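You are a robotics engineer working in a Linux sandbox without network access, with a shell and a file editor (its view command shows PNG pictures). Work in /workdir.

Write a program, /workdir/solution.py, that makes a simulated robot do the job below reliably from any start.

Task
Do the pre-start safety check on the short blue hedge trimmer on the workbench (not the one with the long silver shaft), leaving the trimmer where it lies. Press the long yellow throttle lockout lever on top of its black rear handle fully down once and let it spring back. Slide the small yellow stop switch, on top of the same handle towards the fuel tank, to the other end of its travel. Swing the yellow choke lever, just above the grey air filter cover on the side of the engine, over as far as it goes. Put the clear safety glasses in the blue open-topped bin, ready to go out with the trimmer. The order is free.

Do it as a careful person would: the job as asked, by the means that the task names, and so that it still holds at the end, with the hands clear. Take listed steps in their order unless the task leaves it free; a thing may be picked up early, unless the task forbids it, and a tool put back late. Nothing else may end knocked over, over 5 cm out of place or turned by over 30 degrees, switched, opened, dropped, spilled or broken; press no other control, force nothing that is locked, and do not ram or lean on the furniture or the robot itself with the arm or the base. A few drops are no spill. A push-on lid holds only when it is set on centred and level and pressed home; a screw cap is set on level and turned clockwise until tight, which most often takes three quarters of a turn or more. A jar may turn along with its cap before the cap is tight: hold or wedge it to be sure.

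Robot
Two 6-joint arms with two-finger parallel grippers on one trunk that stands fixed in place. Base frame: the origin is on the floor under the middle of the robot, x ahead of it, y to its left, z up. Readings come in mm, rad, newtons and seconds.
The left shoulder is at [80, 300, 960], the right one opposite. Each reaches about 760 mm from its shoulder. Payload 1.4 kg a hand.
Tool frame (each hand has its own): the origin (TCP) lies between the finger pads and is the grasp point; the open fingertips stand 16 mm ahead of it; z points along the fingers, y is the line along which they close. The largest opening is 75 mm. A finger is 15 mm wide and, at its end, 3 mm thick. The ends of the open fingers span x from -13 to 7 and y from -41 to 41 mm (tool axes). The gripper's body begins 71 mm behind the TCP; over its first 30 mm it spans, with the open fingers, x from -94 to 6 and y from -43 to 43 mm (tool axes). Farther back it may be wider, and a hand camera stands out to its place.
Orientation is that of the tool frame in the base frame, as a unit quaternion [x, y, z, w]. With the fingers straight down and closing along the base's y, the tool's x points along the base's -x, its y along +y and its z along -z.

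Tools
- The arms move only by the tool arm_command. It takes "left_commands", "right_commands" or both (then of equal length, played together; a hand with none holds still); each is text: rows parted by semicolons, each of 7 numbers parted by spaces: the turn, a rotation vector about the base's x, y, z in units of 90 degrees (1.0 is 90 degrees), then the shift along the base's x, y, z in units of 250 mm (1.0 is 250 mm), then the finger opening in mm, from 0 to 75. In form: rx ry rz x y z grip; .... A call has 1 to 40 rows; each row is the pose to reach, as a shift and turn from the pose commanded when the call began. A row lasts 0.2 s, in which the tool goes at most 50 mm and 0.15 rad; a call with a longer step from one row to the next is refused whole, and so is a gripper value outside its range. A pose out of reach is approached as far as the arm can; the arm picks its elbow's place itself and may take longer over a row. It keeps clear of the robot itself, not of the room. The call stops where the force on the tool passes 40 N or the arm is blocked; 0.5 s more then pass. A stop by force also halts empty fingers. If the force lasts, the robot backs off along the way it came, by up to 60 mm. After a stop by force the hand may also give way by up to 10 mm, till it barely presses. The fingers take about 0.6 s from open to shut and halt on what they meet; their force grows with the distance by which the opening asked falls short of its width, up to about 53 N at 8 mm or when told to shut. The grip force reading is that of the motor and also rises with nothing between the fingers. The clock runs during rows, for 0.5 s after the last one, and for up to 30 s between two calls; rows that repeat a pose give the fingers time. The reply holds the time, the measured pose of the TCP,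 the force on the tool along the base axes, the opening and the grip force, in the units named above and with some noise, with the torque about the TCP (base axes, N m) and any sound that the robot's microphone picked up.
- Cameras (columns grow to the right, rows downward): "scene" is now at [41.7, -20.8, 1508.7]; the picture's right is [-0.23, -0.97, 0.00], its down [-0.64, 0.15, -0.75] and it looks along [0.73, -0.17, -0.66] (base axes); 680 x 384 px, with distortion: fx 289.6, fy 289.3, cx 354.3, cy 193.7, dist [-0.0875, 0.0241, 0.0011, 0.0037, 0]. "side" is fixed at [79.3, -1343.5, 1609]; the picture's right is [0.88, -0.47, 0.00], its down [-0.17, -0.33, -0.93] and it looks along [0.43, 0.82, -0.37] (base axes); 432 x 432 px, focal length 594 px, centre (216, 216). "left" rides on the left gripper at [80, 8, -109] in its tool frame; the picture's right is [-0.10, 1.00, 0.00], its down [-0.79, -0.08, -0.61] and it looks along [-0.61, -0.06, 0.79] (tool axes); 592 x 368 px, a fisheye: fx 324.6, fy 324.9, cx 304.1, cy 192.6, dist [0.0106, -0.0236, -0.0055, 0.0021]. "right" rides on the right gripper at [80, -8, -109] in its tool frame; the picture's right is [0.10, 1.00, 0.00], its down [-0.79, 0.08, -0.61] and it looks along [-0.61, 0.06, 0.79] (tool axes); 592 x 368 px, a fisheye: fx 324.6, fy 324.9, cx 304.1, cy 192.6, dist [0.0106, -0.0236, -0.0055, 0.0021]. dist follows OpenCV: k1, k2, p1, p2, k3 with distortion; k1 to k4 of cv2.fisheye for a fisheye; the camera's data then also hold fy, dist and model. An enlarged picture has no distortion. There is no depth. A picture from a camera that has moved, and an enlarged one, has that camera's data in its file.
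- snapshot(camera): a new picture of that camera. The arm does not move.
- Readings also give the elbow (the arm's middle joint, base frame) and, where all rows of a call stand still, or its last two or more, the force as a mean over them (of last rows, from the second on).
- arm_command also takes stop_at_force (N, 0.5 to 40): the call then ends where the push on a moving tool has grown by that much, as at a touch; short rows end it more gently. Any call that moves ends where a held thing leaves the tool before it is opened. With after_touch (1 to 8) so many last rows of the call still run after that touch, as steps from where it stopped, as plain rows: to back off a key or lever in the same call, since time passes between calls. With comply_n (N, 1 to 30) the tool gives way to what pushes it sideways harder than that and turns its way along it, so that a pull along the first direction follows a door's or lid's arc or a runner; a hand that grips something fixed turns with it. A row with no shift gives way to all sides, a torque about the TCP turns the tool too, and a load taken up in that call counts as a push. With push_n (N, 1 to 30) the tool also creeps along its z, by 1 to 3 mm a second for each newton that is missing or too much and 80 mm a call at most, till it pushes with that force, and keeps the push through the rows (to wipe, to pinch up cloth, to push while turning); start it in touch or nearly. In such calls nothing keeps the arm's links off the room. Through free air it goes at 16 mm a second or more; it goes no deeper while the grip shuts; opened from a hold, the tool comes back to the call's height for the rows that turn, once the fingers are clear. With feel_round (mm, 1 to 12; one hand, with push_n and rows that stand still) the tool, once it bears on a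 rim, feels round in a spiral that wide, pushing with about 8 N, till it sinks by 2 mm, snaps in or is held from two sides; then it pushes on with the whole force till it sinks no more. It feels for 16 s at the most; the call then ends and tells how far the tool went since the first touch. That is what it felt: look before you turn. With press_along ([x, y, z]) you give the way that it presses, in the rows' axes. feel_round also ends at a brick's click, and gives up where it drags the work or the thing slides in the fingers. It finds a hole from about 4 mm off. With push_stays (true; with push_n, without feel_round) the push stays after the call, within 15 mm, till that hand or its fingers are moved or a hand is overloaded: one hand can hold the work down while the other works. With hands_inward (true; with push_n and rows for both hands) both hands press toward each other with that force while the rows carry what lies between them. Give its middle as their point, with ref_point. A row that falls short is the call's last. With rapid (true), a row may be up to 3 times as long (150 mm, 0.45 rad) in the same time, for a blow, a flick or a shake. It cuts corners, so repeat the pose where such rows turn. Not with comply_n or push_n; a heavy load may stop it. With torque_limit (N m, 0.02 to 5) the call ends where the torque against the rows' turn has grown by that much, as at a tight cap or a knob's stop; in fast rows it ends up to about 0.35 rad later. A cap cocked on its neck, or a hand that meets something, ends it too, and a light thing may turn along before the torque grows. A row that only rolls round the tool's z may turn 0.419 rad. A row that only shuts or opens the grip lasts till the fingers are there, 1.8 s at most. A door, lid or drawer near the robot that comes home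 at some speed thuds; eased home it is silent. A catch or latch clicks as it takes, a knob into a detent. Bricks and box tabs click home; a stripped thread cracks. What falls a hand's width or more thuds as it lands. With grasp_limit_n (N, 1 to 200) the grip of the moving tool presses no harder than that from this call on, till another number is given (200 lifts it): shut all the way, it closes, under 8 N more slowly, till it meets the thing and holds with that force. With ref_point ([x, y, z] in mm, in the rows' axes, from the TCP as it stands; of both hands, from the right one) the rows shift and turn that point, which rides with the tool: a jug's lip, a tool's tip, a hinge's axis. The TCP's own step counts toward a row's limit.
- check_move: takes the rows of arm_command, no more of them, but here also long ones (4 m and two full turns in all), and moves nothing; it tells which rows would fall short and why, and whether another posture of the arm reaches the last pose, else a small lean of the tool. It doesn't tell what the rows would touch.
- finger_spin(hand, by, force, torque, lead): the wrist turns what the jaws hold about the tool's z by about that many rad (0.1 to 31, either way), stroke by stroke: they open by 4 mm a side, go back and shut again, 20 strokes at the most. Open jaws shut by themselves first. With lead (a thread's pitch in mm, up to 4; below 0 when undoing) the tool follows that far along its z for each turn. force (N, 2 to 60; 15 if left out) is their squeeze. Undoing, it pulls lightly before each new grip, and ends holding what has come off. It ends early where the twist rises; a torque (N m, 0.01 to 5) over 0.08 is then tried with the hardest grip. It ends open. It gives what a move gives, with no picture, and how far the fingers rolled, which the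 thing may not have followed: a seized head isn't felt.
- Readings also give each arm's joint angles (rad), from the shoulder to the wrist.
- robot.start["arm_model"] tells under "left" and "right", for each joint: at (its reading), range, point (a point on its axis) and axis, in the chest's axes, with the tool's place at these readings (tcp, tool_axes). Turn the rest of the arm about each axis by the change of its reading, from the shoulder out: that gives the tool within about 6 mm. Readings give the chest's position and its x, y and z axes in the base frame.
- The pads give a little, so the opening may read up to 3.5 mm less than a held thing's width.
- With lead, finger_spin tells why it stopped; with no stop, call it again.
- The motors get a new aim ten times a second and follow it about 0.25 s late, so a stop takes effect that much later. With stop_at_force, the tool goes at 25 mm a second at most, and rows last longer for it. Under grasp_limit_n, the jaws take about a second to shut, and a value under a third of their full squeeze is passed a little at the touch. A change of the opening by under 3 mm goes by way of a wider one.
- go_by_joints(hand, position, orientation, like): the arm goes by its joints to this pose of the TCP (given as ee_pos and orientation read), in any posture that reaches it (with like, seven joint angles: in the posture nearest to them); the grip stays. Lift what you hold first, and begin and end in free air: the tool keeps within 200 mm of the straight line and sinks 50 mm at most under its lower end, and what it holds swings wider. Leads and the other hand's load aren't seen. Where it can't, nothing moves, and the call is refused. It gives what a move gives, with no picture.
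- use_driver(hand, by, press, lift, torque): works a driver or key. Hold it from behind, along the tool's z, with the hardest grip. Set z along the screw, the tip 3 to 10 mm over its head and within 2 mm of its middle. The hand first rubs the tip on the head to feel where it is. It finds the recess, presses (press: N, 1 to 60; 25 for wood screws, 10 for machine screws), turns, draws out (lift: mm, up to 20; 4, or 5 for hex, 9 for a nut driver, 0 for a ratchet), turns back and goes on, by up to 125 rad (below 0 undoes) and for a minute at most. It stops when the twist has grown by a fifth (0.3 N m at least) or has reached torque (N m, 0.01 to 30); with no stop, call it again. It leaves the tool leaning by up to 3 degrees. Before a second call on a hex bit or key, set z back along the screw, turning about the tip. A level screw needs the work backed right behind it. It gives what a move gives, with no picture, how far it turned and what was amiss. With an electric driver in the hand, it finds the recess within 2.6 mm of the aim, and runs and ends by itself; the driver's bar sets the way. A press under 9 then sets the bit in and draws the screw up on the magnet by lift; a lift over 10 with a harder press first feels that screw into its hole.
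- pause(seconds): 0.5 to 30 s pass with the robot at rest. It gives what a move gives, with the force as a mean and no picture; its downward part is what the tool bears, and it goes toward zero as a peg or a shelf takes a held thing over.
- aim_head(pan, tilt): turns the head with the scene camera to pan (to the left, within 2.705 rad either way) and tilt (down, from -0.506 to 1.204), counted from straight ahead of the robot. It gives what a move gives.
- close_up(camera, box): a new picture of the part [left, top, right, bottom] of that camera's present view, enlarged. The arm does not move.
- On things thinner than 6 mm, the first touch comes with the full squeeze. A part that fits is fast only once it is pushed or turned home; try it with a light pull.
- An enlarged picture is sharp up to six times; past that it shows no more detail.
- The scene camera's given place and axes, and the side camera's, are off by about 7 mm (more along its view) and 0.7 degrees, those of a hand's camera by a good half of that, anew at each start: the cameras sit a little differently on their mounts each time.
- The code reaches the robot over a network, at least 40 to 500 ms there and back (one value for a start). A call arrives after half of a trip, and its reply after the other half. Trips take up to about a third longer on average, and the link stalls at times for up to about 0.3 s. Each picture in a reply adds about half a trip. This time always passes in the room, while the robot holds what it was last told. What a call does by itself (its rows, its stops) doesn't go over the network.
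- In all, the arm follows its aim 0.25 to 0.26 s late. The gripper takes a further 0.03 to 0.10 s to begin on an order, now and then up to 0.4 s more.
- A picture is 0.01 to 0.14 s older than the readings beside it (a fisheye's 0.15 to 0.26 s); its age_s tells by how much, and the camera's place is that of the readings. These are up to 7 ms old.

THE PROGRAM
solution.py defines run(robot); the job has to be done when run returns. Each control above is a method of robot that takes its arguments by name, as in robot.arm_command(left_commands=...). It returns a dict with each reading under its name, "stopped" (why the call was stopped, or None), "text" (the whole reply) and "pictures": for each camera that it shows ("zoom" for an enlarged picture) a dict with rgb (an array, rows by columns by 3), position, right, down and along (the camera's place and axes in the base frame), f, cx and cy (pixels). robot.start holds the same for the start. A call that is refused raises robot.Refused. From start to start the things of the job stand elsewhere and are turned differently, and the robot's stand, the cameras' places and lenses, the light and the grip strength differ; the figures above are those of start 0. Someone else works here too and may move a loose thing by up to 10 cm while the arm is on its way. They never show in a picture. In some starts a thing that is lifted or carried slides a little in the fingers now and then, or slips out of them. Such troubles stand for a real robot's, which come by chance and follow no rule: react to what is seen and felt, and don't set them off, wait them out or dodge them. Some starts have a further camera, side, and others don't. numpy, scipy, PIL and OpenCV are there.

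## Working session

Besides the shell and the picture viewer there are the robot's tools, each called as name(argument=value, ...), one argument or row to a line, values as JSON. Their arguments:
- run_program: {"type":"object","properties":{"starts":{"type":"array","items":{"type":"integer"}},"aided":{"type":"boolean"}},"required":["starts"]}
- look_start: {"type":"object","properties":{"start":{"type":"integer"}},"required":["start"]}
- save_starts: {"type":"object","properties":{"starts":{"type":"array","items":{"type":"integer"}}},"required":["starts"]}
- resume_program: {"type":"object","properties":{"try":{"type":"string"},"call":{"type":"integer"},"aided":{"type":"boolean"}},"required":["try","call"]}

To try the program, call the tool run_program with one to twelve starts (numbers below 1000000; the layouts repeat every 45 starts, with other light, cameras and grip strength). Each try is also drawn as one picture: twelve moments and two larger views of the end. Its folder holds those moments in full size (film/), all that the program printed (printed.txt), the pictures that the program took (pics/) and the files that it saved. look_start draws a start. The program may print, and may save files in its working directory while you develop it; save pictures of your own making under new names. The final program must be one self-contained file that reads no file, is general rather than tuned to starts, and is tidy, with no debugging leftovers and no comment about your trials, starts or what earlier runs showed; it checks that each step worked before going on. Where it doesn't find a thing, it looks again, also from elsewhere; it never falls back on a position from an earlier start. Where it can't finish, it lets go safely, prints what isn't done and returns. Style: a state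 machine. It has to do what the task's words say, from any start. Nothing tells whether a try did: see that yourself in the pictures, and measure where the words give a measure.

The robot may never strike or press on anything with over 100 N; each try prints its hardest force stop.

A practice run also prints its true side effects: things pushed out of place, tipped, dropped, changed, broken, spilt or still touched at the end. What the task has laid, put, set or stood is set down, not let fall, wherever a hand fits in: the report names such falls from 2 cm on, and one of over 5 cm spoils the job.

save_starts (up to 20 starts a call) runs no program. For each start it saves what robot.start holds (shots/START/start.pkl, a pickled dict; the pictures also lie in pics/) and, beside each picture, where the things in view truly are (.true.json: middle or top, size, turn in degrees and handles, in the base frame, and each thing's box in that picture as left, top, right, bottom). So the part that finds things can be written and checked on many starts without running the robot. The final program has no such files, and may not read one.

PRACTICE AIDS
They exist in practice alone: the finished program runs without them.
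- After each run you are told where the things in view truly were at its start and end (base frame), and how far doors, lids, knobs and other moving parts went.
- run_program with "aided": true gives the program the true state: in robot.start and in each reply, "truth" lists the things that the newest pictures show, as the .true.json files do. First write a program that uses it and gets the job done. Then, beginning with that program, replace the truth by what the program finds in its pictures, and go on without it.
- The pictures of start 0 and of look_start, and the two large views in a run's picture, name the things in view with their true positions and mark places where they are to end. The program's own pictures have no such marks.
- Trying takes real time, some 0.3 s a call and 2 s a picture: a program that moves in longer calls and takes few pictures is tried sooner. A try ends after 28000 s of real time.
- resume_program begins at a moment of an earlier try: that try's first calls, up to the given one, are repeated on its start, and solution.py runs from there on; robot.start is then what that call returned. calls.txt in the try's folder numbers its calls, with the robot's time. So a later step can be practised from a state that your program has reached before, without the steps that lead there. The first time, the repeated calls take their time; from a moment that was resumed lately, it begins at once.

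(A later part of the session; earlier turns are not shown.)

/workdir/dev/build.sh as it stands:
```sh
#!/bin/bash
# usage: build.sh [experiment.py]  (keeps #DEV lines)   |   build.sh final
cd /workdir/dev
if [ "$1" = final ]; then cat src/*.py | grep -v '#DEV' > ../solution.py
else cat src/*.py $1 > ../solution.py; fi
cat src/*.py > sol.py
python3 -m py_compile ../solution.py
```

```bash
cd /workdir/dev/src; cat 35_find.py; sed -n 1,400p 15_fit.py
```

```text
# ---------------------------------------------------------------- finding and following things
#
# `search` finds a thing anew in a picture and has its camera check it closely; `track` follows it in
# a picture from a hand. Both tell whether they recognised it.

def grounded(view, pose, points):
    """The pose moved along the line of sight till the lowest of its points is on the bench."""
    ray = pose(points.mean(0)) - view.eye
    return pose.shifted(ray * (BENCH_Z - pose(points)[:, 2].min()) / ray[2])


class Trimmer:
    name, boxes = "trimmer", TRIMMER_BOXES

    def __init__(self):
        self.pose = None
        self.states = {"switch": 0.0, "choke": 0.0}

    @staticmethod
    def guess(view):
        places = grid_of(span(1000, 12), span(1000, 12), [BENCH_Z])
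        places = places[(norm(places[:, :2]) < 1000) & (places[:, 0] > 200) & view.shows(view.project(places))]
        return search_bench(view, trimmer_marks(view, 2), Pose(np.eye(3), np.zeros(3)), places, span(60, 10), 12)[0]

    def search(self, view, camera):
        before, self.pose = self.pose, self.guess(view)
        close = camera.zoom(self.pose([0, 0, 100]), 600)
        if not self.track(close, vec(0, 0, 100), 16, unsure=("switch", "choke")):
            self.pose = before
            return False
        self.states.update({name: self.state_of(close, name) for name in ("switch", "choke")})
        self.pose = grounded(close, self.pose, np.zeros((1, 3)))
        return True

    def track(self, view, target, reach=0, unsure=()):
        cues = trimmer_cues({name: state for name, state in self.states.items() if name not in unsure})
        pivot = self.pose(target)
        fits = [refine(view, self.pose, cues, reaches, pivot, slack)
                for reaches, slack in (((3, 2, 2), (2, 0.7)), ((7, 4, 2, 2), (4, 1.5)))]
        if reach:
            marks = trimmer_marks(view, 3 * view.pixels_per_mm(pivot))
            for depth in span(reach, 15):
                shifts = grid_of(span(reach, 4), span(reach, 4), [depth]) @ view.axes
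                guess = best_match(view, marks, self.pose, shifts)[0]
                fits.append(refine(view, guess, cues, (8, 5, 3, 2), pivot, (15, 4 if reach > 20 else 1.5)))
        pose, agreeing = max(fits, key=lambda fit: fit[1][:, 6].sum())
        found = agreeing[:, 6].sum() > max(20, 0.55 * cues(view, pose, 4)[:, 6].sum())
        log(self, view, pose, f"{agreeing[:, 6].sum():.0f}/{cues(view, pose, 4)[:, 6].sum():.0f}", found, target=target, reach=reach, unsure=unsure)  #DEV
        if found:
            self.pose = pose
        return found

    def hides(self, eye, points):
        """The share of the points that lie behind or inside the trimmer, seen from there."""
        return behind_boxes(self.pose.local(eye), self.pose.local(points), TRIMMER_BOXES).mean()

    def state_of(self, view, name):
        """The share of its travel at which the control covers the yellow in the picture best."""
        covered = functools.partial(self.covered, view, yellowness(view.rgb) - 0.2, name)
        note(f"   {name} {max(np.linspace(0, 1.2, 49), key=covered):.2f}", " ".join(f"{covered(s):.0f}" for s in np.linspace(0, 1.2, 7)))  #DEV
        return max(np.linspace(0, 1, 41), key=covered)

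    def lever_is_up(self, view):
        note("  lever area", round(self.covered(view, yellowness(view.rgb), "lever", 0)))  #DEV
        return self.covered(view, yellowness(view.rgb), "lever", 0) > 65

    def covered(self, view, image, name, state):
        """The sum of the image over the part's silhouette, in square mm."""
        corners = self.pose(part_corners(name, state))
        mask = view.silhouette(corners, PARTS[name][1]) * (1 - view.blind)
        return (mask * image).sum() / view.pixels_per_mm(corners[0]) ** 2


class Bin:
    name, boxes = "bin", BIN_BOXES

    def __init__(self):
        self.pose = None

    @staticmethod
    def fit(view, pose, reach, yaws):
        """Tries the bin round the pose and fits the likeliest placements. Returns the best one, how
        well it covers the blue and the share of its outline that is seen."""
        rate = bin_overlap(view, pose(BIN_MIDDLE), 190 + reach)
        guesses = [pose.turned(turn("z", yaw), pose.p).shifted(shift) for yaw in yaws
                   for shift in grid_of(span(reach, 20), span(reach, 20), [0])]
        fits = []
        for guess in [pose, *sorted(guesses, key=rate)[-5:]]:
            for reaches, slack in (((25, 14, 7), (15, 3)), ((10, 5, 3), (8, 1.5))):
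                guess, agreeing = refine(view, guess, bin_cues, reaches, guess(BIN_MIDDLE), slack)
            fits.append((guess, rate(guess), share_seen(view, guess, bin_outline(view, guess)[0], agreeing)))
        return max(fits, key=lambda fit: fit[1] + 0.2 * fit[2] - 0.1 * np.tanh(norm(fit[0].p - pose.p) / 50))

    def search(self, view, camera):
        """Takes a close look at each large blue patch within reach."""
        _, _, stats, middles = cv2.connectedComponentsWithStats((blueness(view.rgb) > 0.5).astype(np.uint8))
        for area, middle in sorted(zip(stats[1:, cv2.CC_STAT_AREA], middles[1:]), key=lambda patch: -patch[0]):
            place = view.on_level(middle, BENCH_Z + BIN_MIDDLE[2])[0]
            if area > 9000 * view.pixels_per_mm(place) ** 2 and norm(place[:2]) < 1200:
                close = camera.zoom(place, 560)
                pose, overlap, share = self.fit(close, Pose(np.eye(3), place - BIN_MIDDLE), 60, range(0, 360, 12))
                log(self, close, pose, f"{overlap:.2f}/{share:.2f}", overlap > 0.7 and share > 0.55)  #DEV
                if overlap > 0.7 and share > 0.55:
                    self.pose = grounded(close, pose, np.zeros((1, 3)))
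                    return True
        return False

    @staticmethod
    def steadied(view, pose, before):
        """A fit to a few edges can drift: the pose nearest to the earlier one that matches the same edges."""
        cues = bin_cues(view, pose, 3)
        cues = cues[np.abs(misfit(view, pose, cues)) < 1.5]
        near, agreeing = refine(view, before, lambda *_: cues, (40, 15, 6), before(BIN_MIDDLE), (8, 1.5))
        return near if len(agreeing) > 0.8 * len(cues) else pose

    def track(self, view, reach):
        pose, overlap, share = self.fit(view, self.pose, reach, span(reach / 4, 12))
        if reach <= 20:
            pose = self.steadied(view, pose, self.pose)
        found = overlap > 0.7 and share > (0.6 if reach > 20 else 0.45)
        log(self, view, pose, f"{overlap:.2f}/{share:.2f}", found, reach=reach)  #DEV
        if found:
            self.pose = pose
        return found

    def holds(self, point):
        return box_distance(self.pose.local(point), BIN_BLOCK) < 0

    def floor_seen(self, *eyes):
        """How much of the space just over the floor can be seen from these places."""
        return 1 - behind_boxes(self.pose.local(eyes)[:, None], BIN_INSIDE, BIN_WALLS).all(0).mean()

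    def shows_glasses(self, view):
        """Whether thin white lines show against the blue of the floor."""
        pixels, scale = grid_of(*map(np.arange, view.size)), view.pixels_per_mm(self.pose.p)
        eye, rays = self.pose.local(view.eye), view.rays(pixels) @ self.pose.R
        ends = eye + rays * (eye[2] - 30) / np.maximum(-rays[:, 2:], 1e-3)
        inside = (np.abs(ends[:, :2]) < [66, 108]).all(1) & view.shows(pixels)
        inside[inside] = ~behind_boxes(eye, ends[inside], BIN_WALLS + [-3, 3, -3, 3, 0, 3])
        white = (ridges(view, scale)[0] > 3) & (blueness(view.rgb) < 0.3)
        note("  pale", round(white.T.ravel()[inside].sum() / scale ** 2), round(self.floor_seen(view.eye), 2))  #DEV
        return white.T.ravel()[inside].sum() > 60 * scale ** 2


class Glasses:
    name, boxes = "glasses", vec([-73, 73, -21, 34, 0, 44])

    def __init__(self, trimmer):
        self.trimmer = trimmer
        self.forget()

    def forget(self):
        self.pose, self.likeness = None, 0.52

    @staticmethod
    def fit(view, guesses, shifts, yaws, slack):
        """Searches round each guess and fits the likeliest; returns the best pose and the share that agrees."""
        scale = np.median([view.pixels_per_mm(guess(GLASSES_MIDDLE)) for guess in guesses])
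        images = ridges(view, scale)
        soft, sharp, fits = glasses_marks(images, 4 * scale), glasses_marks(images, 1.5 * scale), []
        matches = [best_match(view, soft, guess, shifts, yaws) for guess in guesses]
        for pose, _ in sorted(matches, key=lambda match: -match[1])[:8]:
            nudges = grid_of(span(7, 1.4), span(7, 1.4), [0]) @ view.facing(pose.p)
            pose = best_match(view, sharp, pose, nudges, span(6, 2))[0]
            fits.append(fit_glasses(view, images, pose, pose(GLASSES_MIDDLE), slack))
        return max(fits, key=lambda fit: fit[1])

    def search(self, view, camera):
        places = grid_of(span(1100, 90), span(1100, 90), [BENCH_Z])
        places = places[(view.pixels_per_mm(places) > 0.6) & view.shows(view.project(places + GLASSES_MIDDLE), -30)]
        for rest in RESTS if len(places) else ():
            pose, share = self.fit(view, [resting(rest, place) for place in places],
                                   grid_of(span(45, 6), span(45, 6), [0]), range(0, 360, 8), (8, 2))
            log(self, view, pose, f"{share:.2f} rest {rest}", share > 0.45)  #DEV
            if share > 0.45 and self.confirm(camera, pose(GLASSES_MIDDLE)):
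                return True
        return False

    def confirm(self, camera, place):
        """Takes a close look at the place, for the glasses lying in any way, and keeps the best match so far."""
        view = camera.zoom(place, 300)
        pose, share = self.fit(view, [resting(rest, place).turned(turn("z", yaw), place) for rest in RESTS
                                      for yaw in range(0, 360, 30)],
                               grid_of(span(36, 4), span(36, 4), [0]), span(12, 6), (8, 3))
        log(self, view, pose, f"{share:.2f} up {pose.R[2].round(2)} hid {self.trimmer.hides(view.eye, pose(GLASSES)):.1f}", share > 0.63)  #DEV
        if self.trimmer.hides(view.eye, pose(GLASSES)) > 0.6:
            return False
        if share > self.likeness:
            self.pose, self.likeness = grounded(view, pose, GLASSES), share
        return share > 0.63

    def track(self, view, target, reach=0):
        """Fits them where they are expected, searches within the reach, and tries starts all round if that is poor."""
        images, axes = ridges(view, view.pixels_per_mm(self.pose.p)), view.facing(self.pose(GLASSES_MIDDLE))
        fits = [fit_glasses(view, images, self.pose, self.pose(target), (4, 2))]
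        if reach:
            fits.append(self.fit(view, [self.pose.shifted(depth * axes[2]) for depth in span(reach, 10)],
                                 grid_of(span(reach, 3), span(reach, 3), [0]) @ axes, span(8, 4), (10, 4)))
        if max(share for _, share in fits) < 0.75:
            fits += [fit_glasses(view, images, self.pose.shifted(shift), self.pose(target), (4, 1.5))
                     for shift in grid_of(span(14, 7), span(14, 7), [0]) @ axes]
        pose, share = max(fits, key=lambda fit: fit[1])
        log(self, view, pose, f"{share:.2f}", share > 0.55, target=target, reach=reach)  #DEV
        if share > 0.55:
            self.pose = pose
        return share > 0.55

    def track_held(self, view, tool):
        """Follows the glasses in the fingers; the farther they seem to have slid or swung, the plainer it must be."""
        def trust(fit):
            return fit[1] - np.interp(norm(fit[0](GLASSES) - self.pose(GLASSES)).max(), [8, 25], [0, 0.25])

        swung = [self.pose.turned(rotation(np.radians(angle) * tool.R[:, 1]), tool.p) for angle in span(70, 7)]
        slid = grid_of(span(18, 3), span(3, 3), span(18, 3)) @ tool.R.T
        near = fit_glasses(view, ridges(view, view.pixels_per_mm(self.pose.p)), self.pose, tool.p, (4, 2))
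        best = max(near, self.fit(view, swung, slid, (0,), (8, 6)), key=trust)
        log(self, view, best[0], f"held {best[1]:.2f}/{trust(best):.2f}", trust(best) > 0.52)  #DEV
        if trust(best) > 0.52:
            self.pose = best[0]


# ---------------------------------------------------------------- fitting models to pictures
#
# A "mark" is (image, points): the image is high where those points of a thing should show.
# A "cue" is a row [x, y, z, nu, nv, place, weight]: this point of the thing was seen at that
# place along the picture's direction (nu, nv).

def grid_of(*axes):
    return np.stack(np.meshgrid(*axes, indexing="ij"), -1).reshape(-1, len(axes))


def span(reach, step):
    return np.arange(-(reach // step), reach // step + 0.5) * step


def best_match(view, marks, pose, shifts, yaws=(0,)):
    """Tries the pose with every shift and yaw; returns the best one and its score (up to 1)."""
    best, top = pose, -np.inf
    for yaw in yaws:
        turned = Pose(turn("z", yaw) @ pose.R, pose.p)
        scores = 0
        for image, points in marks:
            pixels = view.project(turned(points) + shifts[:, None])
            scores += np.where(view.shows(pixels), sample(image, pixels), 0.2).mean(1) / len(marks)
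        if scores.max() > top:
            best, top = turned.shifted(shifts[scores.argmax()]), scores.max()
    return best, top


def search_bench(view, marks, pose, shifts, yaws, step):
    """As best_match, then closing in on the best placement from a grid `step` mm wide."""
    pose, score = best_match(view, marks, pose, shifts, yaws)
    for size in (step / 2, step / 5):
        shifts = grid_of(span(3 * size, size), span(3 * size, size), [0])
        pose, score = best_match(view, marks, pose, shifts, span(3, 1) * size / step * 5)
    return pose, score


def outline(view, pose, corners, spacing=2.5):
    """Points on the silhouette of a convex part, with their outward directions in the picture."""
    pixels = view.project(pose(corners))
    hull = cv2.convexHull(pixels.astype(np.float32), returnPoints=False).ravel()
    starts, ends = corners[hull], corners[np.roll(hull, -1)]
    lengths = norm(pixels[np.roll(hull, -1)] - pixels[hull]) / view.pixels_per_mm(pose(starts))
    along = np.arange(spacing / 2, lengths.sum(), spacing)
    side = np.searchsorted(np.cumsum(lengths), along)
    share = 1 - (np.cumsum(lengths)[side] - along) / lengths[side]
    points = starts[side] + (ends - starts)[side] * share[:, None]
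    return points, across(view, pose, points, unit(ends - starts)[side])


def across(view, pose, points, tangents):
    step = unit(view.project(pose(points + tangents)) - view.project(pose(points)))
    return step[:, ::-1] * [1, -1]


def line_cues(view, pose, points, normals, respond, reach, swell=0.0, weight=0.5):
    """Looks along each normal for the peak of `respond`, which rates profiles of the picture."""
    if not len(points):
        return np.zeros((0, 7))
    scale = view.pixels_per_mm(pose(points))
    centres = view.project(pose(points)) + normals * (swell * scale)[:, None]
    pitch = max(0.5, np.median(scale) / 4)
    steps = span(reach * np.median(scale) + 7 * pitch, pitch)
    pixels = centres[:, None] + steps[:, None] * normals[:, None]
    rating = respond(pixels) * view.shows(pixels)
    rating = (rating * np.exp(-0.4 * (steps / steps[-1]) ** 2))[:, 5:-5]
    peak = rating[:, 1:-1].argmax(1)
    before, at, after = (rating[np.arange(len(peak)), peak + i] for i in range(3))
    found = (at > 1) & (at >= np.maximum(before, after))
    offset = steps[6 + peak] + pitch * 0.5 * (before - after) / np.minimum(before - 2 * at + after, -1e-6)
    place = (view.project(pose(points)) * normals).sum(1) + offset
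    return np.c_[points, normals, place, np.full(len(place), weight)][found]


def edge_rating(strength, presence):
    """Rates the steps on a profile where a colour ends."""
    def respond(pixels):
        level, there = sample(strength, pixels), sample(presence, pixels)
        drop = np.roll(level, 2, 1) - np.roll(level, -2, 1)
        return drop * (np.roll(there, 5, 1) - np.roll(there, -5, 1) > 0.4)
    return respond


def disc_cues(view, pose, discs, reach):
    """Finds bright or dark discs [x, y, z, radius, sign] that face along the thing's -x."""
    shade, cues = np.log(view.rgb[..., 1] + 10), []
    for *centre, radius, sign in discs:
        if not view.shows(view.project(pose(centre)), 8) or unit(centre - pose.local(view.eye))[0] < 0.55:
            continue
        inner, outer = span(1.7 * radius, 1 / 3), span(1.7 * radius + reach + 0.7, 1 / 3)
        patch = grid_of([0], outer, outer).reshape(len(outer), len(outer), 3)
        patch = sample(shade, np.clip(view.project(pose(centre + patch)), 0, view.size - 1))
        disc = sign * np.clip(2 * (radius - np.hypot(inner, inner[:, None])), -1, 1)
        scores = cv2.matchTemplate(patch, disc.astype(np.float32), cv2.TM_CCOEFF_NORMED)
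        peak = peak_of(scores)
        if peak is not None and scores.max() > 0.68:
            dz, dy = (peak - (len(scores) - 1) / 2) / 3
            u, v = view.project(pose(centre + vec(0, dy, dz)))
            cues += [[*centre, 1, 0, u, 2.5], [*centre, 0, 1, v, 2.5]]
    return np.reshape(cues, (-1, 7))


def share_seen(view, pose, points, agreeing, least=30):
    return len(agreeing) / max(least, view.shows(view.project(pose(points))).sum())


def misfit(view, pose, cues):
    """How far each cue lies from the model, in mm."""
    points = pose(cues[:, :3])
    return ((view.project(points) * cues[:, 3:5]).sum(1) - cues[:, 5]) / view.pixels_per_mm(points)


def refine(view, pose, find_cues, reaches, pivot, slack):
    """Fits the pose to the picture, letting it go by about `slack` (mm, degrees) about the pivot.

    Returns the pose and the cues that agree with it."""
    spread = np.repeat([slack[0], np.radians(slack[1])], 3)

    def moved(change):
        return pose.turned(rotation(change[3:] * spread[3:]), pivot).shifted(change[:3] * spread[:3])

    change = np.zeros(6)
    for reach in reaches:
        cues = find_cues(view, moved(change), reach)
        if len(cues) < 6:
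            return pose, cues[:0]
        for width in reach * vec(1, 0.5, 0.3, 0.25, 0.25):
            errors = misfit(view, moved(change), cues)
            slope = np.stack([misfit(view, moved(change + 0.01 * e), cues) - errors for e in np.eye(6)], 1) * 100
            weights = (cues[:, 6] / max(0.5, reach / 4)) ** 2 / (1 + (errors / width) ** 2) ** 2
            change -= np.linalg.solve(slope.T * weights @ slope + np.eye(6), slope.T * weights @ errors + change)
    return moved(change), cues[np.abs(misfit(view, moved(change), cues)) < reaches[-1] / 2]
```

```bash
cd /workdir/runs; cut -c1-150 064_start468/calls.txt | sed -n 1,110p; ls 064_start468/pics | grep -c png
```

```text
1 1.8 s arm_command
2 3.7 s arm_command
3 5.3 s arm_command
4 7.2 s arm_command
5 10.2 s arm_command
6 13.3 s arm_command
7 14.6 s aim_head
8 14.8 s snapshot
9 15.5 s close_up
10 16.3 s close_up
11 19.1 s close_up
12 21.7 s close_up
13 23.8 s aim_head
14 24.1 s snapshot
15 33.5 s arm_command
16 33.7 s close_up
17 38.2 s arm_command
18 38.4 s snapshot
19 40.4 s arm_command
20 40.6 s snapshot
21 43.0 s arm_command
22 48.8 s arm_command
23 50.2 s aim_head
24 50.4 s snapshot
25 51.1 s close_up
26 51.9 s close_up
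27 54.8 s close_up
28 57.4 s close_up
29 59.7 s aim_head
30 59.9 s snapshot
31 70.8 s arm_command
32 71.1 s snapshot
33 73.0 s arm_command
34 74.0 s arm_command
35 74.2 s snapshot
36 75.3 s arm_command
37 75.6 s snapshot
38 77.1 s arm_command
39 77.3 s snapshot
40 78.8 s arm_command
41 79.8 s arm_command
42 80.0 s snapshot
43 81.1 s arm_command
44 81.4 s snapshot
45 83.1 s arm_command
46 84.3 s arm_command
47 85.4 s arm_command
48 85.6 s snapshot
49 88.5 s arm_command
50 90.4 s arm_command
51 90.6 s snapshot
52 97.4 s arm_command
53 97.6 s snapshot
54 103.0 s arm_command
55 104.2 s arm_command
56 104.4 s snapshot
57 105.1 s close_up
58 108.0 s arm_command
59 108.2 s snapshot
60 108.9 s close_up
61 111.7 s arm_command
62 112.0 s snapshot
63 112.7 s close_up
64 116.4 s arm_command
65 118.2 s arm_command
66 121.9 s arm_command
67 127.6 s arm_command
68 129.0 s aim_head
69 129.2 s snapshot
70 129.9 s close_up
71 130.6 s close_up
72 133.2 s close_up
73 135.4 s close_up
74 138.4 s close_up
75 142.9 s close_up
76 147.2 s close_up
77 150.1 s close_up
78 152.9 s close_up
79 160.0 s close_up
80 160.9 s close_up
81 167.0 s close_up
82 169.8 s close_up
83 172.2 s close_up
84 177.4 s close_up
85 180.5 s close_up
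86 181.5 s close_up
87 192.9 s aim_head
88 193.1 s snapshot
89 193.5 s close_up
90 205.1 s aim_head
91 205.3 s snapshot
92 205.7 s close_up
93 210.5 s close_up
94 213.7 s close_up
95 219.1 s aim_head
96 219.3 s snapshot
97 219.7 s close_up
98 230.1 s aim_head
99 230.3 s snapshot
100 230.7 s close_up
101 244.1 s arm_command
102 244.4 s snapshot
103 247.4 s close_up
104 252.4 s arm_command
105 252.7 s snapshot
106 255.5 s close_up
107 261.6 s arm_command
108 261.8 s snapshot
109 268.0 s aim_head
110 268.2 s snapshot
126
```

```bash
cd /workdir/runs; ls 064_start468/pics | head -80 | tr '\n' ' '; echo; cat ../dev/mont.py; ls 064_start468/film; cut -c1-150 064_start494/calls.txt | awk '{printf "%s:%s:%s  ", $1,$2,$4}' | sed 's/arm_command/arm/g; s/snapshot/snap/g; s/close_up/zoom/g'; echo; ls 064_start494/pics | grep png | tr '\n' ' '
```

```text
000_left.json 000_left.png 000_right.json 000_right.png 000_scene.json 000_scene.png 000_side.json 000_side.png 010_scene.json 010_scene.png 011_zoom.json 011_zoom.png 012_zoom.json 012_zoom.png 013_zoom.json 013_zoom.png 014_zoom.json 014_zoom.png 017_scene.json 017_scene.png 020_zoom.json 020_zoom.png 022_right.json 022_right.png 025_right.json 025_right.png 030_scene.json 030_scene.png 031_zoom.json 031_zoom.png 032_zoom.json 032_zoom.png 033_zoom.json 033_zoom.png 034_zoom.json 034_zoom.png 037_scene.json 037_scene.png 040_right.json 040_right.png 043_right.json 043_right.png 045_right.json 045_right.png 048_right.json 048_right.png 051_right.json 051_right.png 053_right.json 053_right.png 058_right.json 058_right.png 062_right.json 062_right.png 065_right.json 065_right.png 069_right.json 069_right.png 070_zoom.json 070_zoom.png 072_right.json 072_right.png 073_zoom.json 073_zoom.png 076_right.json 076_right.png 077_zoom.json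 077_zoom.png 085_scene.json 085_scene.png 086_zoom.json 086_zoom.png 087_zoom.json 087_zoom.png 088_zoom.json 088_zoom.png 089_zoom.json 089_zoom.png 090_zoom.json 090_zoom.png 
import sys,glob
from PIL import Image
# usage: mont.py cols scale files...
cols=int(sys.argv[1]); sc=float(sys.argv[2]); fs=sys.argv[3:]
ims=[Image.open(f).convert('RGB') for f in fs]; w=max(i.width for i in ims); h=max(i.height for i in ims)
W=Image.new('RGB',(w*cols,h*((len(ims)+cols-1)//cols)))
for i,m in enumerate(ims): W.paste(m,((i%cols)*w,(i//cols)*h))
W=W.resize((int(W.width*sc),int(W.height*sc)),Image.LANCZOS); W.save('/workdir/dev/v.png'); print(W.size)
00_0s.png
01_33s.png
02_57s.png
03_97s.png
04_138s.png
05_181s.png
06_219s.png
07_268s.png
08_362s.png
09_443s.png
10_493s.png
11_538s.png
1:1.7:arm  2:3.7:arm  3:5.1:arm  4:7.0:arm  5:9.9:arm  6:13.1:arm  7:14.4:aim_head  8:14.5:snap  9:15.0:zoom  10:15.6:zoom  11:18.1:zoom  12:20.2:zoom  13:22.1:aim_head  14:22.3:snap  15:34.5:arm  16:34.7:zoom  17:38.7:arm  18:38.9:snap  19:40.7:arm  20:40.8:snap  21:42.0:arm  22:42.1:snap  23:43.6:arm  24:43.7:snap  25:46.5:arm  26:48.3:arm  27:48.5:snap  28:52.9:arm  29:54.1:arm  30:56.0:arm  31:57.7:arm  32:59.4:arm  33:62.0:arm  34:63.1:arm  35:69.1:arm  36:70.4:aim_head  37:70.6:snap  38:71.1:zoom  39:71.8:zoom  40:74.7:zoom  41:77.4:zoom  42:79.6:aim_head  43:79.7:snap  44:93.8:arm  45:94.0:snap  46:96.4:arm  47:96.6:snap  48:98.2:arm  49:98.3:snap  50:100.5:arm  51:100.7:snap  52:103.7:arm  53:109.2:arm  54:110.6:aim_head  55:110.8:snap  56:111.3:zoom  57:112.0:zoom  58:114.7:zoom  59:116.9:zoom  60:119.0:aim_head  61:119.2:snap  62:132.5:arm  63:132.7:snap  64:134.5:arm  65:134.7:snap  66:136.3:arm  67:136.5:snap  68:137.9:arm  69:138.8:arm  70:139.0:snap  71:140.8:arm  72:141.0:snap  73:143.6:arm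  74:149.0:arm  75:150.4:aim_head  76:150.5:snap  77:151.1:zoom  78:151.8:zoom  79:154.5:zoom  80:156.9:zoom  81:159.1:aim_head  82:159.2:snap  83:173.0:arm  84:173.2:snap  85:175.0:arm  86:175.9:arm  87:176.0:snap  88:178.1:arm  89:183.7:arm  90:185.0:aim_head  91:185.2:snap  92:185.7:zoom  93:186.3:zoom  94:188.7:zoom  95:190.7:zoom  96:192.7:aim_head  97:192.9:snap  98:204.8:arm  99:205.0:snap  100:206.8:arm  101:207.7:arm  102:207.8:snap  103:208.9:arm  104:209.0:snap  105:210.1:arm  106:210.2:snap  107:211.8:arm  108:212.0:snap  109:213.4:arm  110:213.6:snap  111:214.6:arm  112:214.7:snap  113:217.6:arm  114:219.3:arm  115:219.5:snap  116:223.6:arm  117:223.8:snap  118:228.4:arm  119:229.5:arm  120:229.6:snap  121:230.2:zoom  122:233.0:arm  123:233.1:snap  124:233.7:zoom  125:236.4:arm  126:236.6:snap  127:237.1:zoom  128:240.2:arm  129:240.3:snap  130:240.9:zoom  131:243.1:arm  132:244.6:arm  133:246.2:arm  134:248.3:arm  135:251.0:arm  136:255.9:arm  137:259.7:arm  138:259.9:snap  139:265.2:arm  140:269.3:arm  141:269.5:zoom  142:272.5:arm  143:272.7:snap  144:277.0:arm  145:277.2:snap  146:279.1:arm  147:279.2:snap  148:280.3:arm  149:281.2:arm  150:281.3:snap  151:282.4:arm  152:282.6:snap  153:284.0:arm  154:284.2:snap  155:285.2:arm  156:285.4:snap  157:286.4:arm  158:286.6:snap  159:290.1:arm  160:290.2:snap  161:292.0:arm  162:294.4:arm  163:294.5:snap  164:299.3:arm  165:299.4:snap  166:301.7:arm  167:302.6:arm  168:302.8:snap  169:303.8:arm  170:304.0:snap  171:305.0:arm  172:305.9:arm  173:306.1:snap  174:307.3:arm  175:308.2:arm  176:308.3:snap  177:311.6:arm  178:313.2:arm  179:315.7:arm  180:315.9:snap  181:319.5:arm  182:319.6:snap  183:321.6:arm  184:321.7:snap  185:322.8:arm  186:323.6:arm  187:323.8:snap  188:325.2:arm  189:326.1:arm  190:327.0:arm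  191:327.1:snap  192:328.2:arm  193:329.1:arm  194:329.3:snap  195:330.7:arm  196:330.9:snap  197:332.7:arm  198:333.6:arm  199:334.5:arm  200:335.3:arm  201:336.2:arm  202:337.1:arm  203:337.9:arm  204:338.8:arm  205:339.7:arm  206:340.6:arm  207:341.4:arm  208:342.5:arm  209:344.2:arm  210:350.3:arm  211:351.7:aim_head  212:351.9:snap  213:352.4:zoom  
000_left.png 000_right.png 000_scene.png 000_side.png 010_scene.png 011_zoom.png 012_zoom.png 013_zoom.png 014_zoom.png 017_scene.png 020_zoom.png 022_right.png 025_right.png 027_right.png 029_right.png 033_right.png 046_scene.png 047_zoom.png 048_zoom.png 049_zoom.png 050_zoom.png 053_scene.png 056_right.png 058_right.png 060_right.png 063_right.png 068_scene.png 069_zoom.png 070_zoom.png 071_zoom.png 072_zoom.png 075_scene.png 078_right.png 080_right.png 082_right.png 085_right.png 088_right.png 093_scene.png 094_zoom.png 095_zoom.png 096_zoom.png 097_zoom.png 100_scene.png 103_right.png 106_right.png 111_scene.png 112_zoom.png 113_zoom.png 114_zoom.png 115_zoom.png 117_scene.png 120_right.png 123_right.png 125_right.png 127_right.png 129_right.png 131_right.png 133_right.png 137_right.png 139_right.png 143_right.png 144_zoom.png 146_right.png 147_zoom.png 149_right.png 150_zoom.png 152_right.png 153_zoom.png 163_right.png 166_zoom.png 169_left.png 171_left.png 173_left.png 176_left.png 178_left.png 181_left.png 183_left.png 185_left.png 187_left.png 190_left.png 193_left.png 196_left.png 198_left.png 201_left.png 204_left.png 209_left.png 211_left.png 213_left.png 216_left.png 220_left.png 223_left.png 225_left.png 243_scene.png 244_zoom.png 
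```

```bash
cd /workdir/runs/064_start468/pics; python3 /workdir/dev/mont.py 3 0.85 053_right.png 058_right.png 062_right.png 065_right.png 069_right.png 070_zoom.png 072_right.png 073_zoom.png 076_right.png 077_zoom.png 086_zoom.png 087_zoom.png; cp /workdir/dev/v.png /workdir/dev/va.png; cd /workdir/runs/064_start494/pics;  python3 /workdir/dev/mont.py 3 0.85 131_right.png 133_right.png 137_right.png 139_right.png 143_right.png 144_zoom.png 146_right.png 147_zoom.png 149_right.png 150_zoom.png 152_right.png 153_zoom.png; cp /workdir/dev/v.png /workdir/dev/vb.png
```

```text
(1734, 1309)
(1734, 1309)
```

View /workdir/dev/va.png

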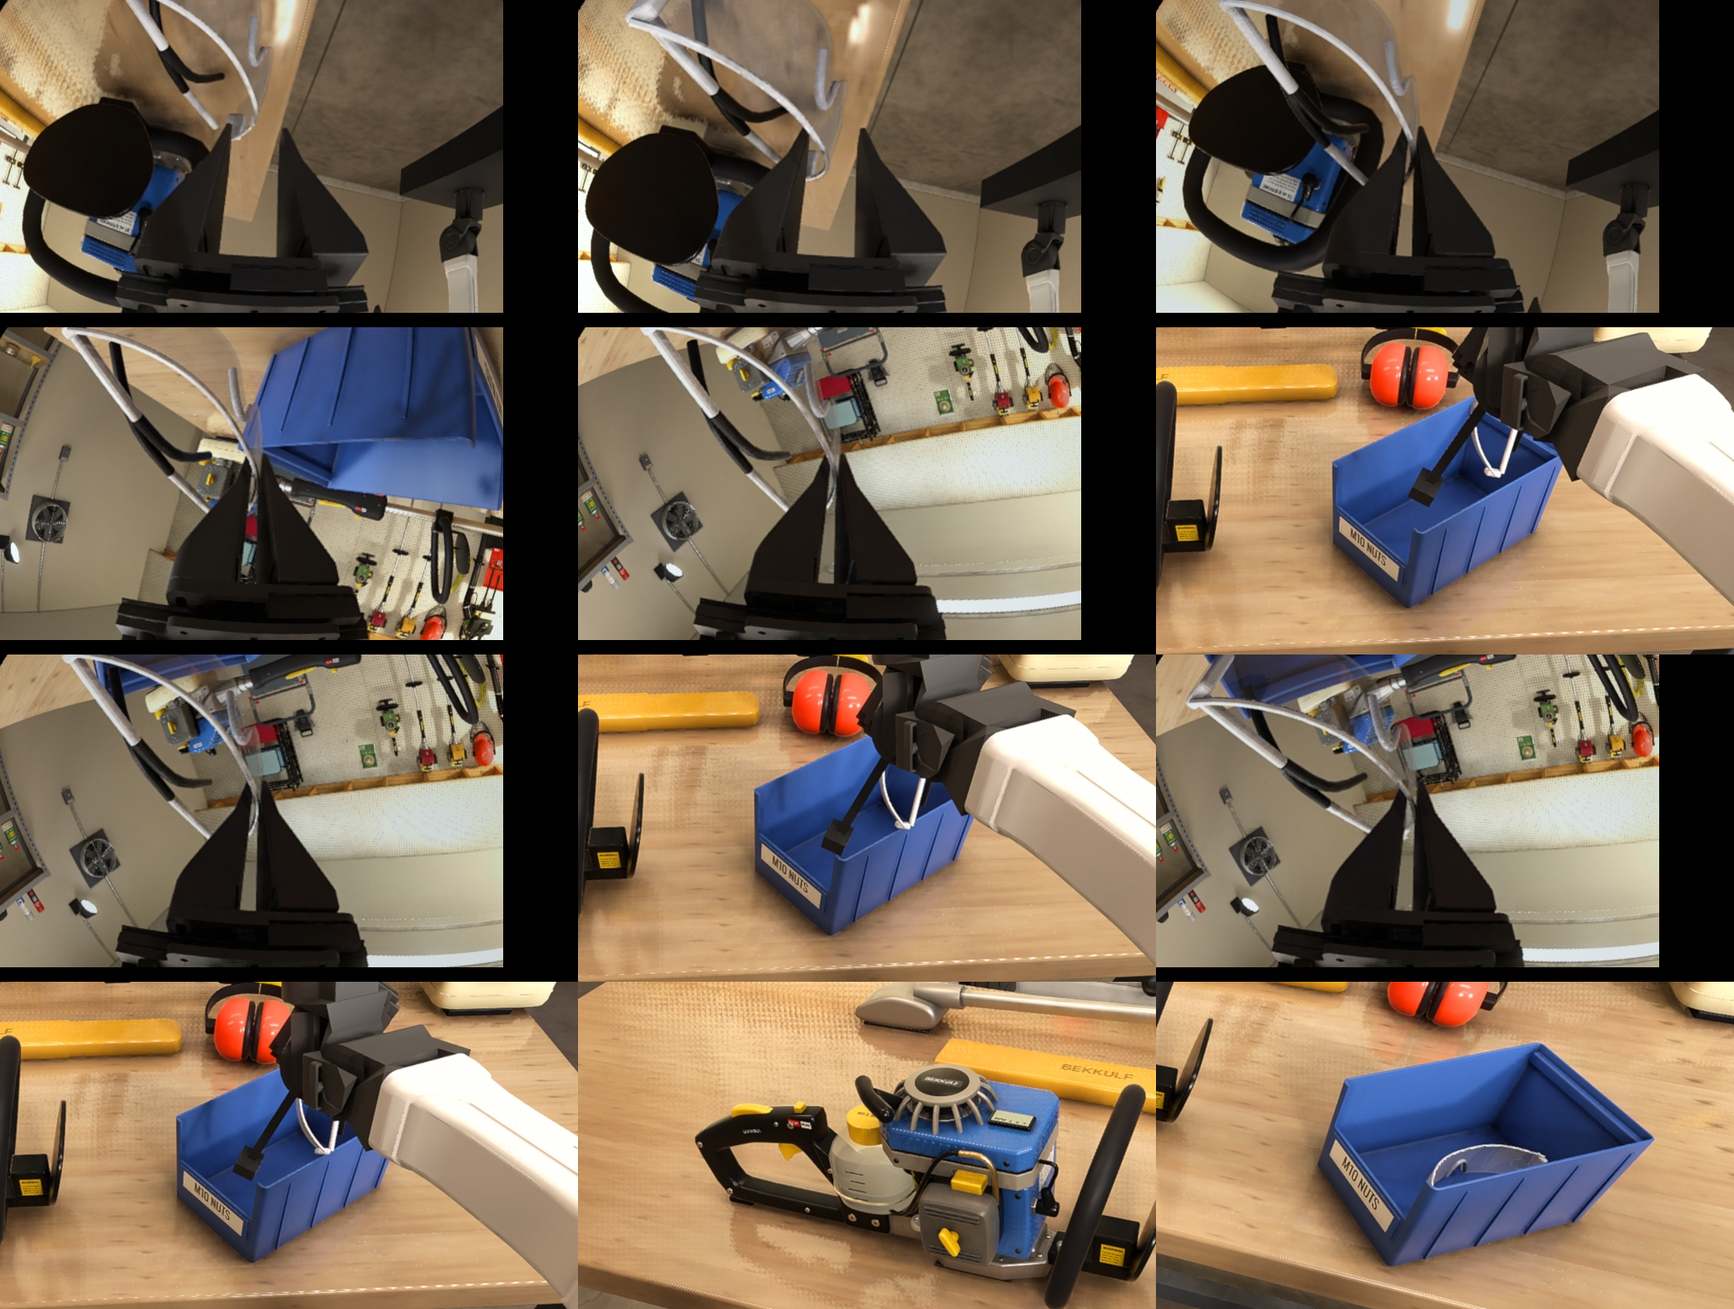

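View /workdir/dev/vb.png

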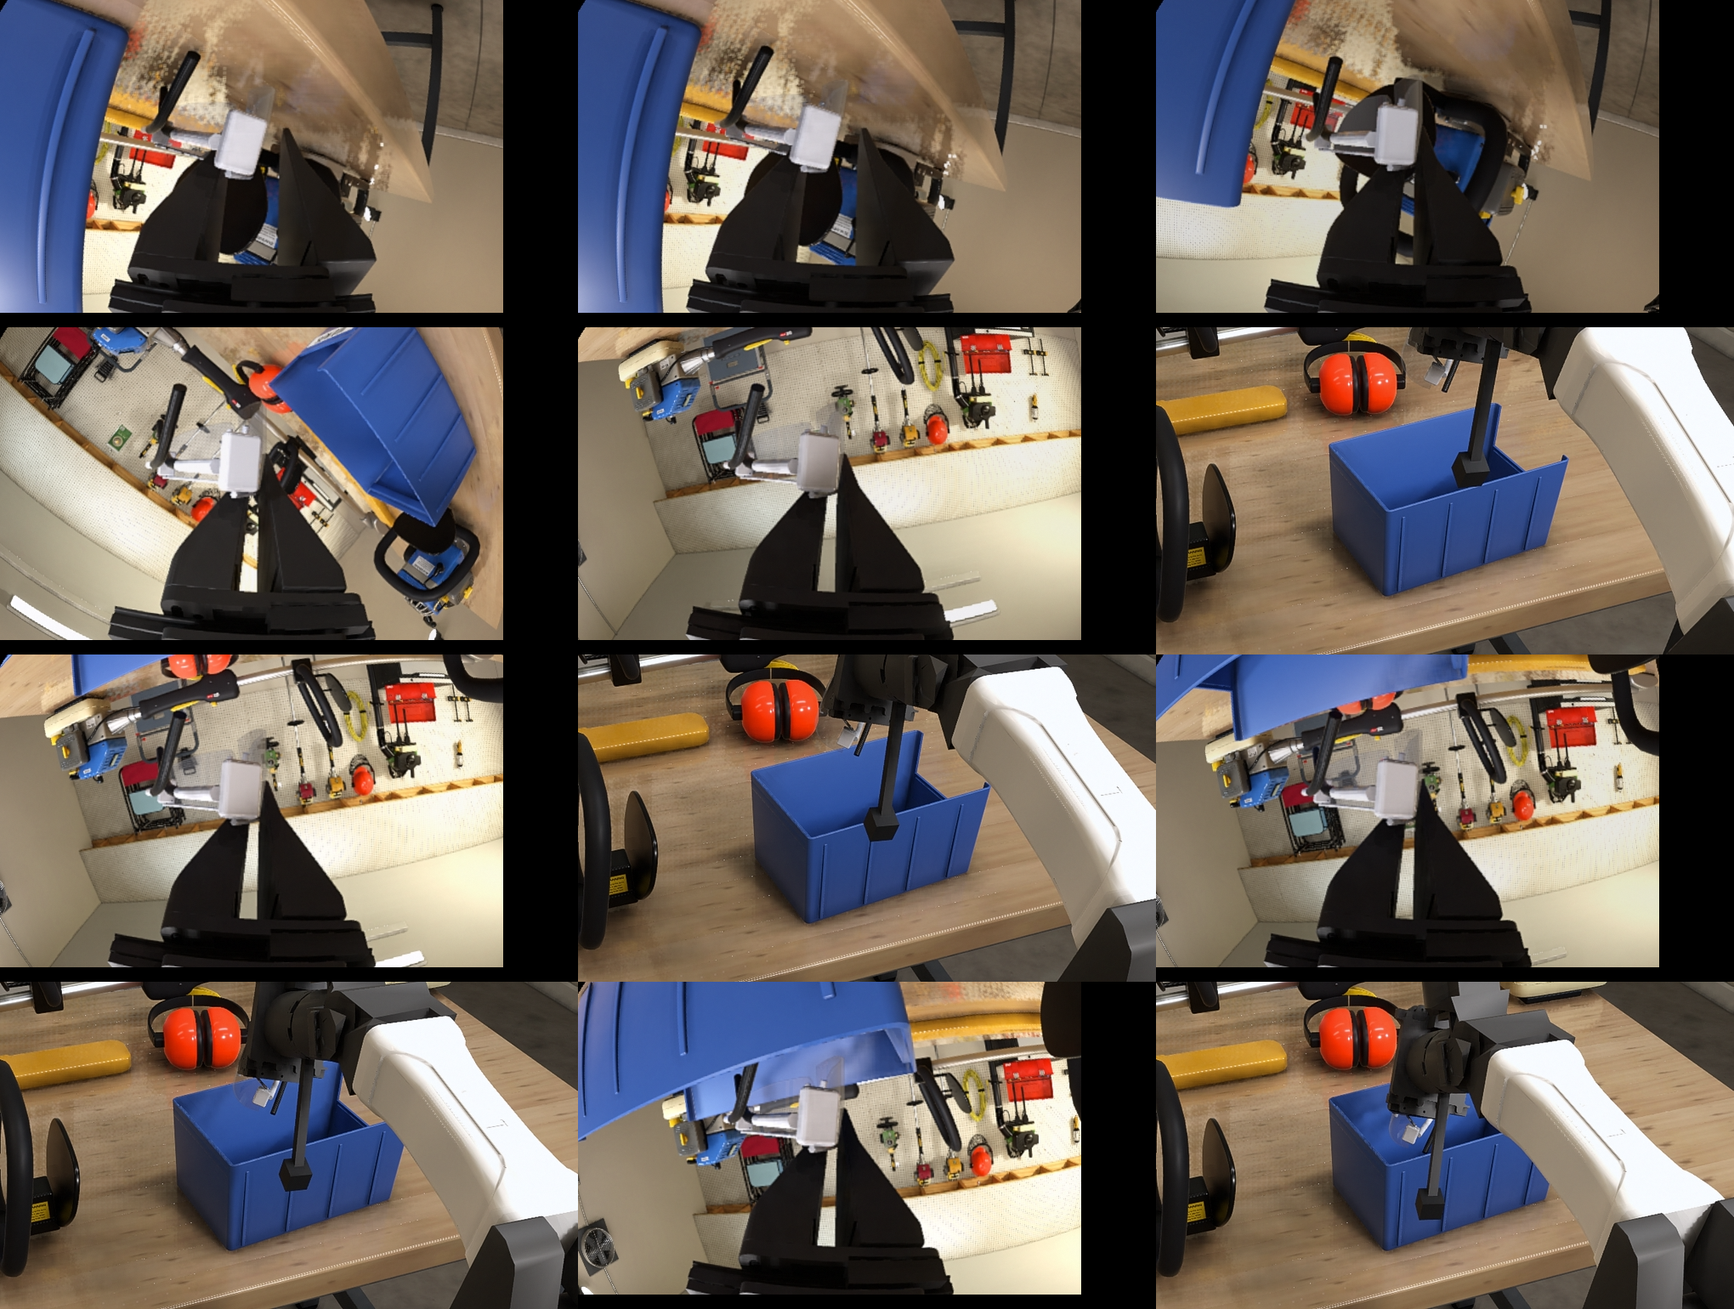

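```bash
cd /workdir/dev; ./build.sh; cat nt.sh; grep -c '#DEV' ../solution.py
```

```text
#!/bin/bash
for d in /workdir/runs/$1; do echo "== $d"; sed '/TASK lever/q' $d/notes.txt | grep -v 'bring\|travel\|switch\|choke\| t [0-9]\|^ L[0-9]* b .*\] [-0-9]*$\|  load\|^shift\| rest \| up \[' | sed 's/ q=None//; s/\.0\([],]\)/\1/g; s/, (\[[5-8].*$//; s/ gap=[0-9]*//; s/  */ /g; s/^replan \([0-9]*\).*fall=\([-0-9]*\).*/re \1 f\2/; s/ fwd=[-0-9]*//; s/, / /g' | cut -c1-150 | head -${2:-60} | tr '\n' '|'; echo; done
69
```

run_program(
  starts=[468,494],
  aided=true,
)

```text
start 468: the program ran to its end; ended at 309 s after 178 calls; force stops 1, the hardest at 40 N; side effects: none; picture: runs/065_start468/film.png
truly, at the start (base frame, mm): short hedge trimmer throttle lockout lever middle [627.0, 520.0, 1046.0], turned to -0.0 degrees (shut 0.0, open 9.0); short hedge trimmer stop switch middle [627.0, 461.0, 1065.0], slid to -0.0 (shut 0.0, open 11.0); short hedge trimmer choke lever middle [565.0, 249.0, 1065.0], turned to 0.0 degrees (shut 0.0, open 45.0); safety glasses middle [498.0, 70.0, 941.0], turned -90.0 degrees; parts bin middle [638.0, -194.0, 982.0], turned -146.0 degrees; short hedge trimmer filter cover knob middle [523.0, 255.0, 1023.0], turned to 0.0 degrees (shut 0.0, open 90.0); short hedge trimmer air filter cover middle [538.0, 255.0, 1024.0], turned to 0.0 degrees (shut 0.0, open 100.0); safety glasses left temple middle [529.0, 75.0, 947.0], turned to -0.0 degrees (shut 0.0, open 88.0); safety glasses right temple middle [522.0, 66.0, 947.0], turned to -0.0 degrees (shut 0.0, open 88.0); short hedge trimmer spark plug boot middle [592.0, 180.0, 1036.0], turned to -0.0 degrees (shut 0.0, open 38.0); short hedge trimmer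 middle [629.0, 336.0, 1024.0], turned -90.0 degrees; short hedge trimmer starter handle middle [582.0, 345.0, 1123.0], slid to -0.0 (shut 0.0, open 450.0); short hedge trimmer fuel cap middle [627.0, 380.0, 1062.0], turned -90.0 degrees; short hedge trimmer throttle trigger middle [627.0, 482.0, 1012.0], turned to -0.0 degrees (shut 0.0, open 22.0)
truly, at the end (base frame, mm): short hedge trimmer throttle lockout lever middle [627.0, 520.0, 1046.0], turned to -0.0 degrees (shut 0.0, open 9.0); short hedge trimmer stop switch middle [627.0, 450.0, 1067.0], slid to 11.0 (shut 0.0, open 11.0); short hedge trimmer choke lever middle [557.0, 256.0, 1065.0], turned to 45.0 degrees (shut 0.0, open 45.0); safety glasses middle [659.0, -213.0, 944.0], turned -61.0 degrees; parts bin middle [664.0, -191.0, 982.0], turned -159.0 degrees
truly, parts that move: short hedge trimmer throttle lockout lever turns from 0 (shut) to 9 (open) degrees: -0 at the start, -0 to 8.8 on the way, -0 at the end; short hedge trimmer stop switch slides from 0 (shut) to 11 (open) mm: -0 at the start, -0 to 11 on the way, 11 at the end; short hedge trimmer choke lever turns from 0 (shut) to 45 (open) degrees: 0 at the start, 0 to 45 on the way, 45 at the end; short hedge trimmer filter cover knob turns from 0 (shut) to 90 (open) degrees: 0 at the start, 0 to 0 on the way, 0 at the end; short hedge trimmer air filter cover turns from 0 (shut) to 100 (open) degrees: 0 at the start, 0 to 0 on the way, 0 at the end; safety glasses left temple turns from 0 (shut) to 88 (open) degrees: -0 at the start, -0 to 3.9 on the way, -0 at the end; safety glasses right temple turns from 0 (shut) to 88 (open) degrees: -0 at the start, -0 to 1.8 on the way, -0 at the end; short hedge trimmer spark plug boot turns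 from 0 (shut) to 38 (open) degrees: -0 at the start, -0 to -0 on the way, -0 at the end
Trouble: the right arm was stopped: stopped in row 7 (right hand): the arm was blocked (hand on something outside); the commanded pose is now the measured one.
Trouble: the right arm was stopped: stopped in row 9 (right hand): the force on the tool passed its limit at 40 N (the readings are from after the stop); the commanded pose is now the measured one.
The whole job is done.

start 494: the program ran to its end; ended at 275 s after 167 calls; force stops 0; side effects: safety glasses was let fall 4 cm into its place; picture: runs/065_start494/film.png
truly, at the start (base frame, mm): short hedge trimmer throttle lockout lever middle [733.0, 320.0, 1046.0], turned to -0.0 degrees (shut 0.0, open 9.0); short hedge trimmer choke lever middle [671.0, 49.0, 1065.0], turned to 0.0 degrees (shut 0.0, open 45.0); safety glasses middle [711.0, -202.0, 941.0], turned -169.0 degrees; parts bin middle [716.0, -388.0, 982.0], turned 6.0 degrees; safety glasses right temple middle [712.0, -226.0, 947.0], turned to -0.0 degrees (shut 0.0, open 88.0); safety glasses left temple middle [722.0, -231.0, 947.0], turned to -0.0 degrees (shut 0.0, open 88.0); short hedge trimmer primer bulb middle [675.0, 108.0, 995.0], slid to -0.0 (shut 0.0, open 6.0); short hedge trimmer throttle trigger middle [733.0, 282.0, 1012.0], turned to -0.0 degrees (shut 0.0, open 22.0); short hedge trimmer filter cover knob middle [629.0, 55.0, 1023.0], turned to 0.0 degrees (shut 0.0, open 90.0); short hedge trimmer air filter cover middle [644.0, 55.0, 1024.0], turned to 0.0 degrees (shut 0.0, open 100.0); short hedge trimmer fuel cap middle [733.0, 180.0, 1062.0], turned -90.0 degrees; short hedge trimmer starter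 handle middle [688.0, 145.0, 1123.0], slid to -0.0 (shut 0.0, open 450.0); short hedge trimmer middle [735.0, 136.0, 1024.0], turned -90.0 degrees; short hedge trimmer spark plug boot middle [698.0, -20.0, 1036.0], turned to -0.0 degrees (shut 0.0, open 38.0)
truly, at the end (base frame, mm): short hedge trimmer throttle lockout lever middle [733.0, 320.0, 1046.0], turned to -0.0 degrees (shut 0.0, open 9.0); short hedge trimmer stop switch middle [733.0, 250.0, 1067.0], slid to 11.0 (shut 0.0, open 11.0); short hedge trimmer choke lever middle [663.0, 56.0, 1065.0], turned to 45.0 degrees (shut 0.0, open 45.0); safety glasses middle [704.0, -342.0, 945.0], turned -133.0 degrees; parts bin middle [717.0, -388.0, 982.0], turned 6.0 degrees
truly, parts that move: short hedge trimmer throttle lockout lever turns from 0 (shut) to 9 (open) degrees: -0 at the start, -0 to 9 on the way, -0 at the end; short hedge trimmer choke lever turns from 0 (shut) to 45 (open) degrees: 0 at the start, 0 to 45 on the way, 45 at the end; safety glasses right temple turns from 0 (shut) to 88 (open) degrees: -0 at the start, -0 to 0.4 on the way, 0.4 at the end; safety glasses left temple turns from 0 (shut) to 88 (open) degrees: -0 at the start, -0 to 1.2 on the way, 0.6 at the end; short hedge trimmer primer bulb slides from 0 (shut) to 6 (open) mm: -0 at the start, -0 to -0 on the way, -0 at the end; short hedge trimmer throttle trigger turns from 0 (shut) to 22 (open) degrees: -0 at the start, -0 to -0 on the way, -0 at the end; short hedge trimmer filter cover knob turns from 0 (shut) to 90 (open) degrees: 0 at the start, 0 to 0 on the way, 0 at the end; short hedge trimmer air filter cover turns from 0 (shut) to 100 (open) degrees: 0 at the start, 0 to 0 on the way, 0 at the end
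Trouble: the glasses could not be recognised from the hand.
The whole job is done.
```

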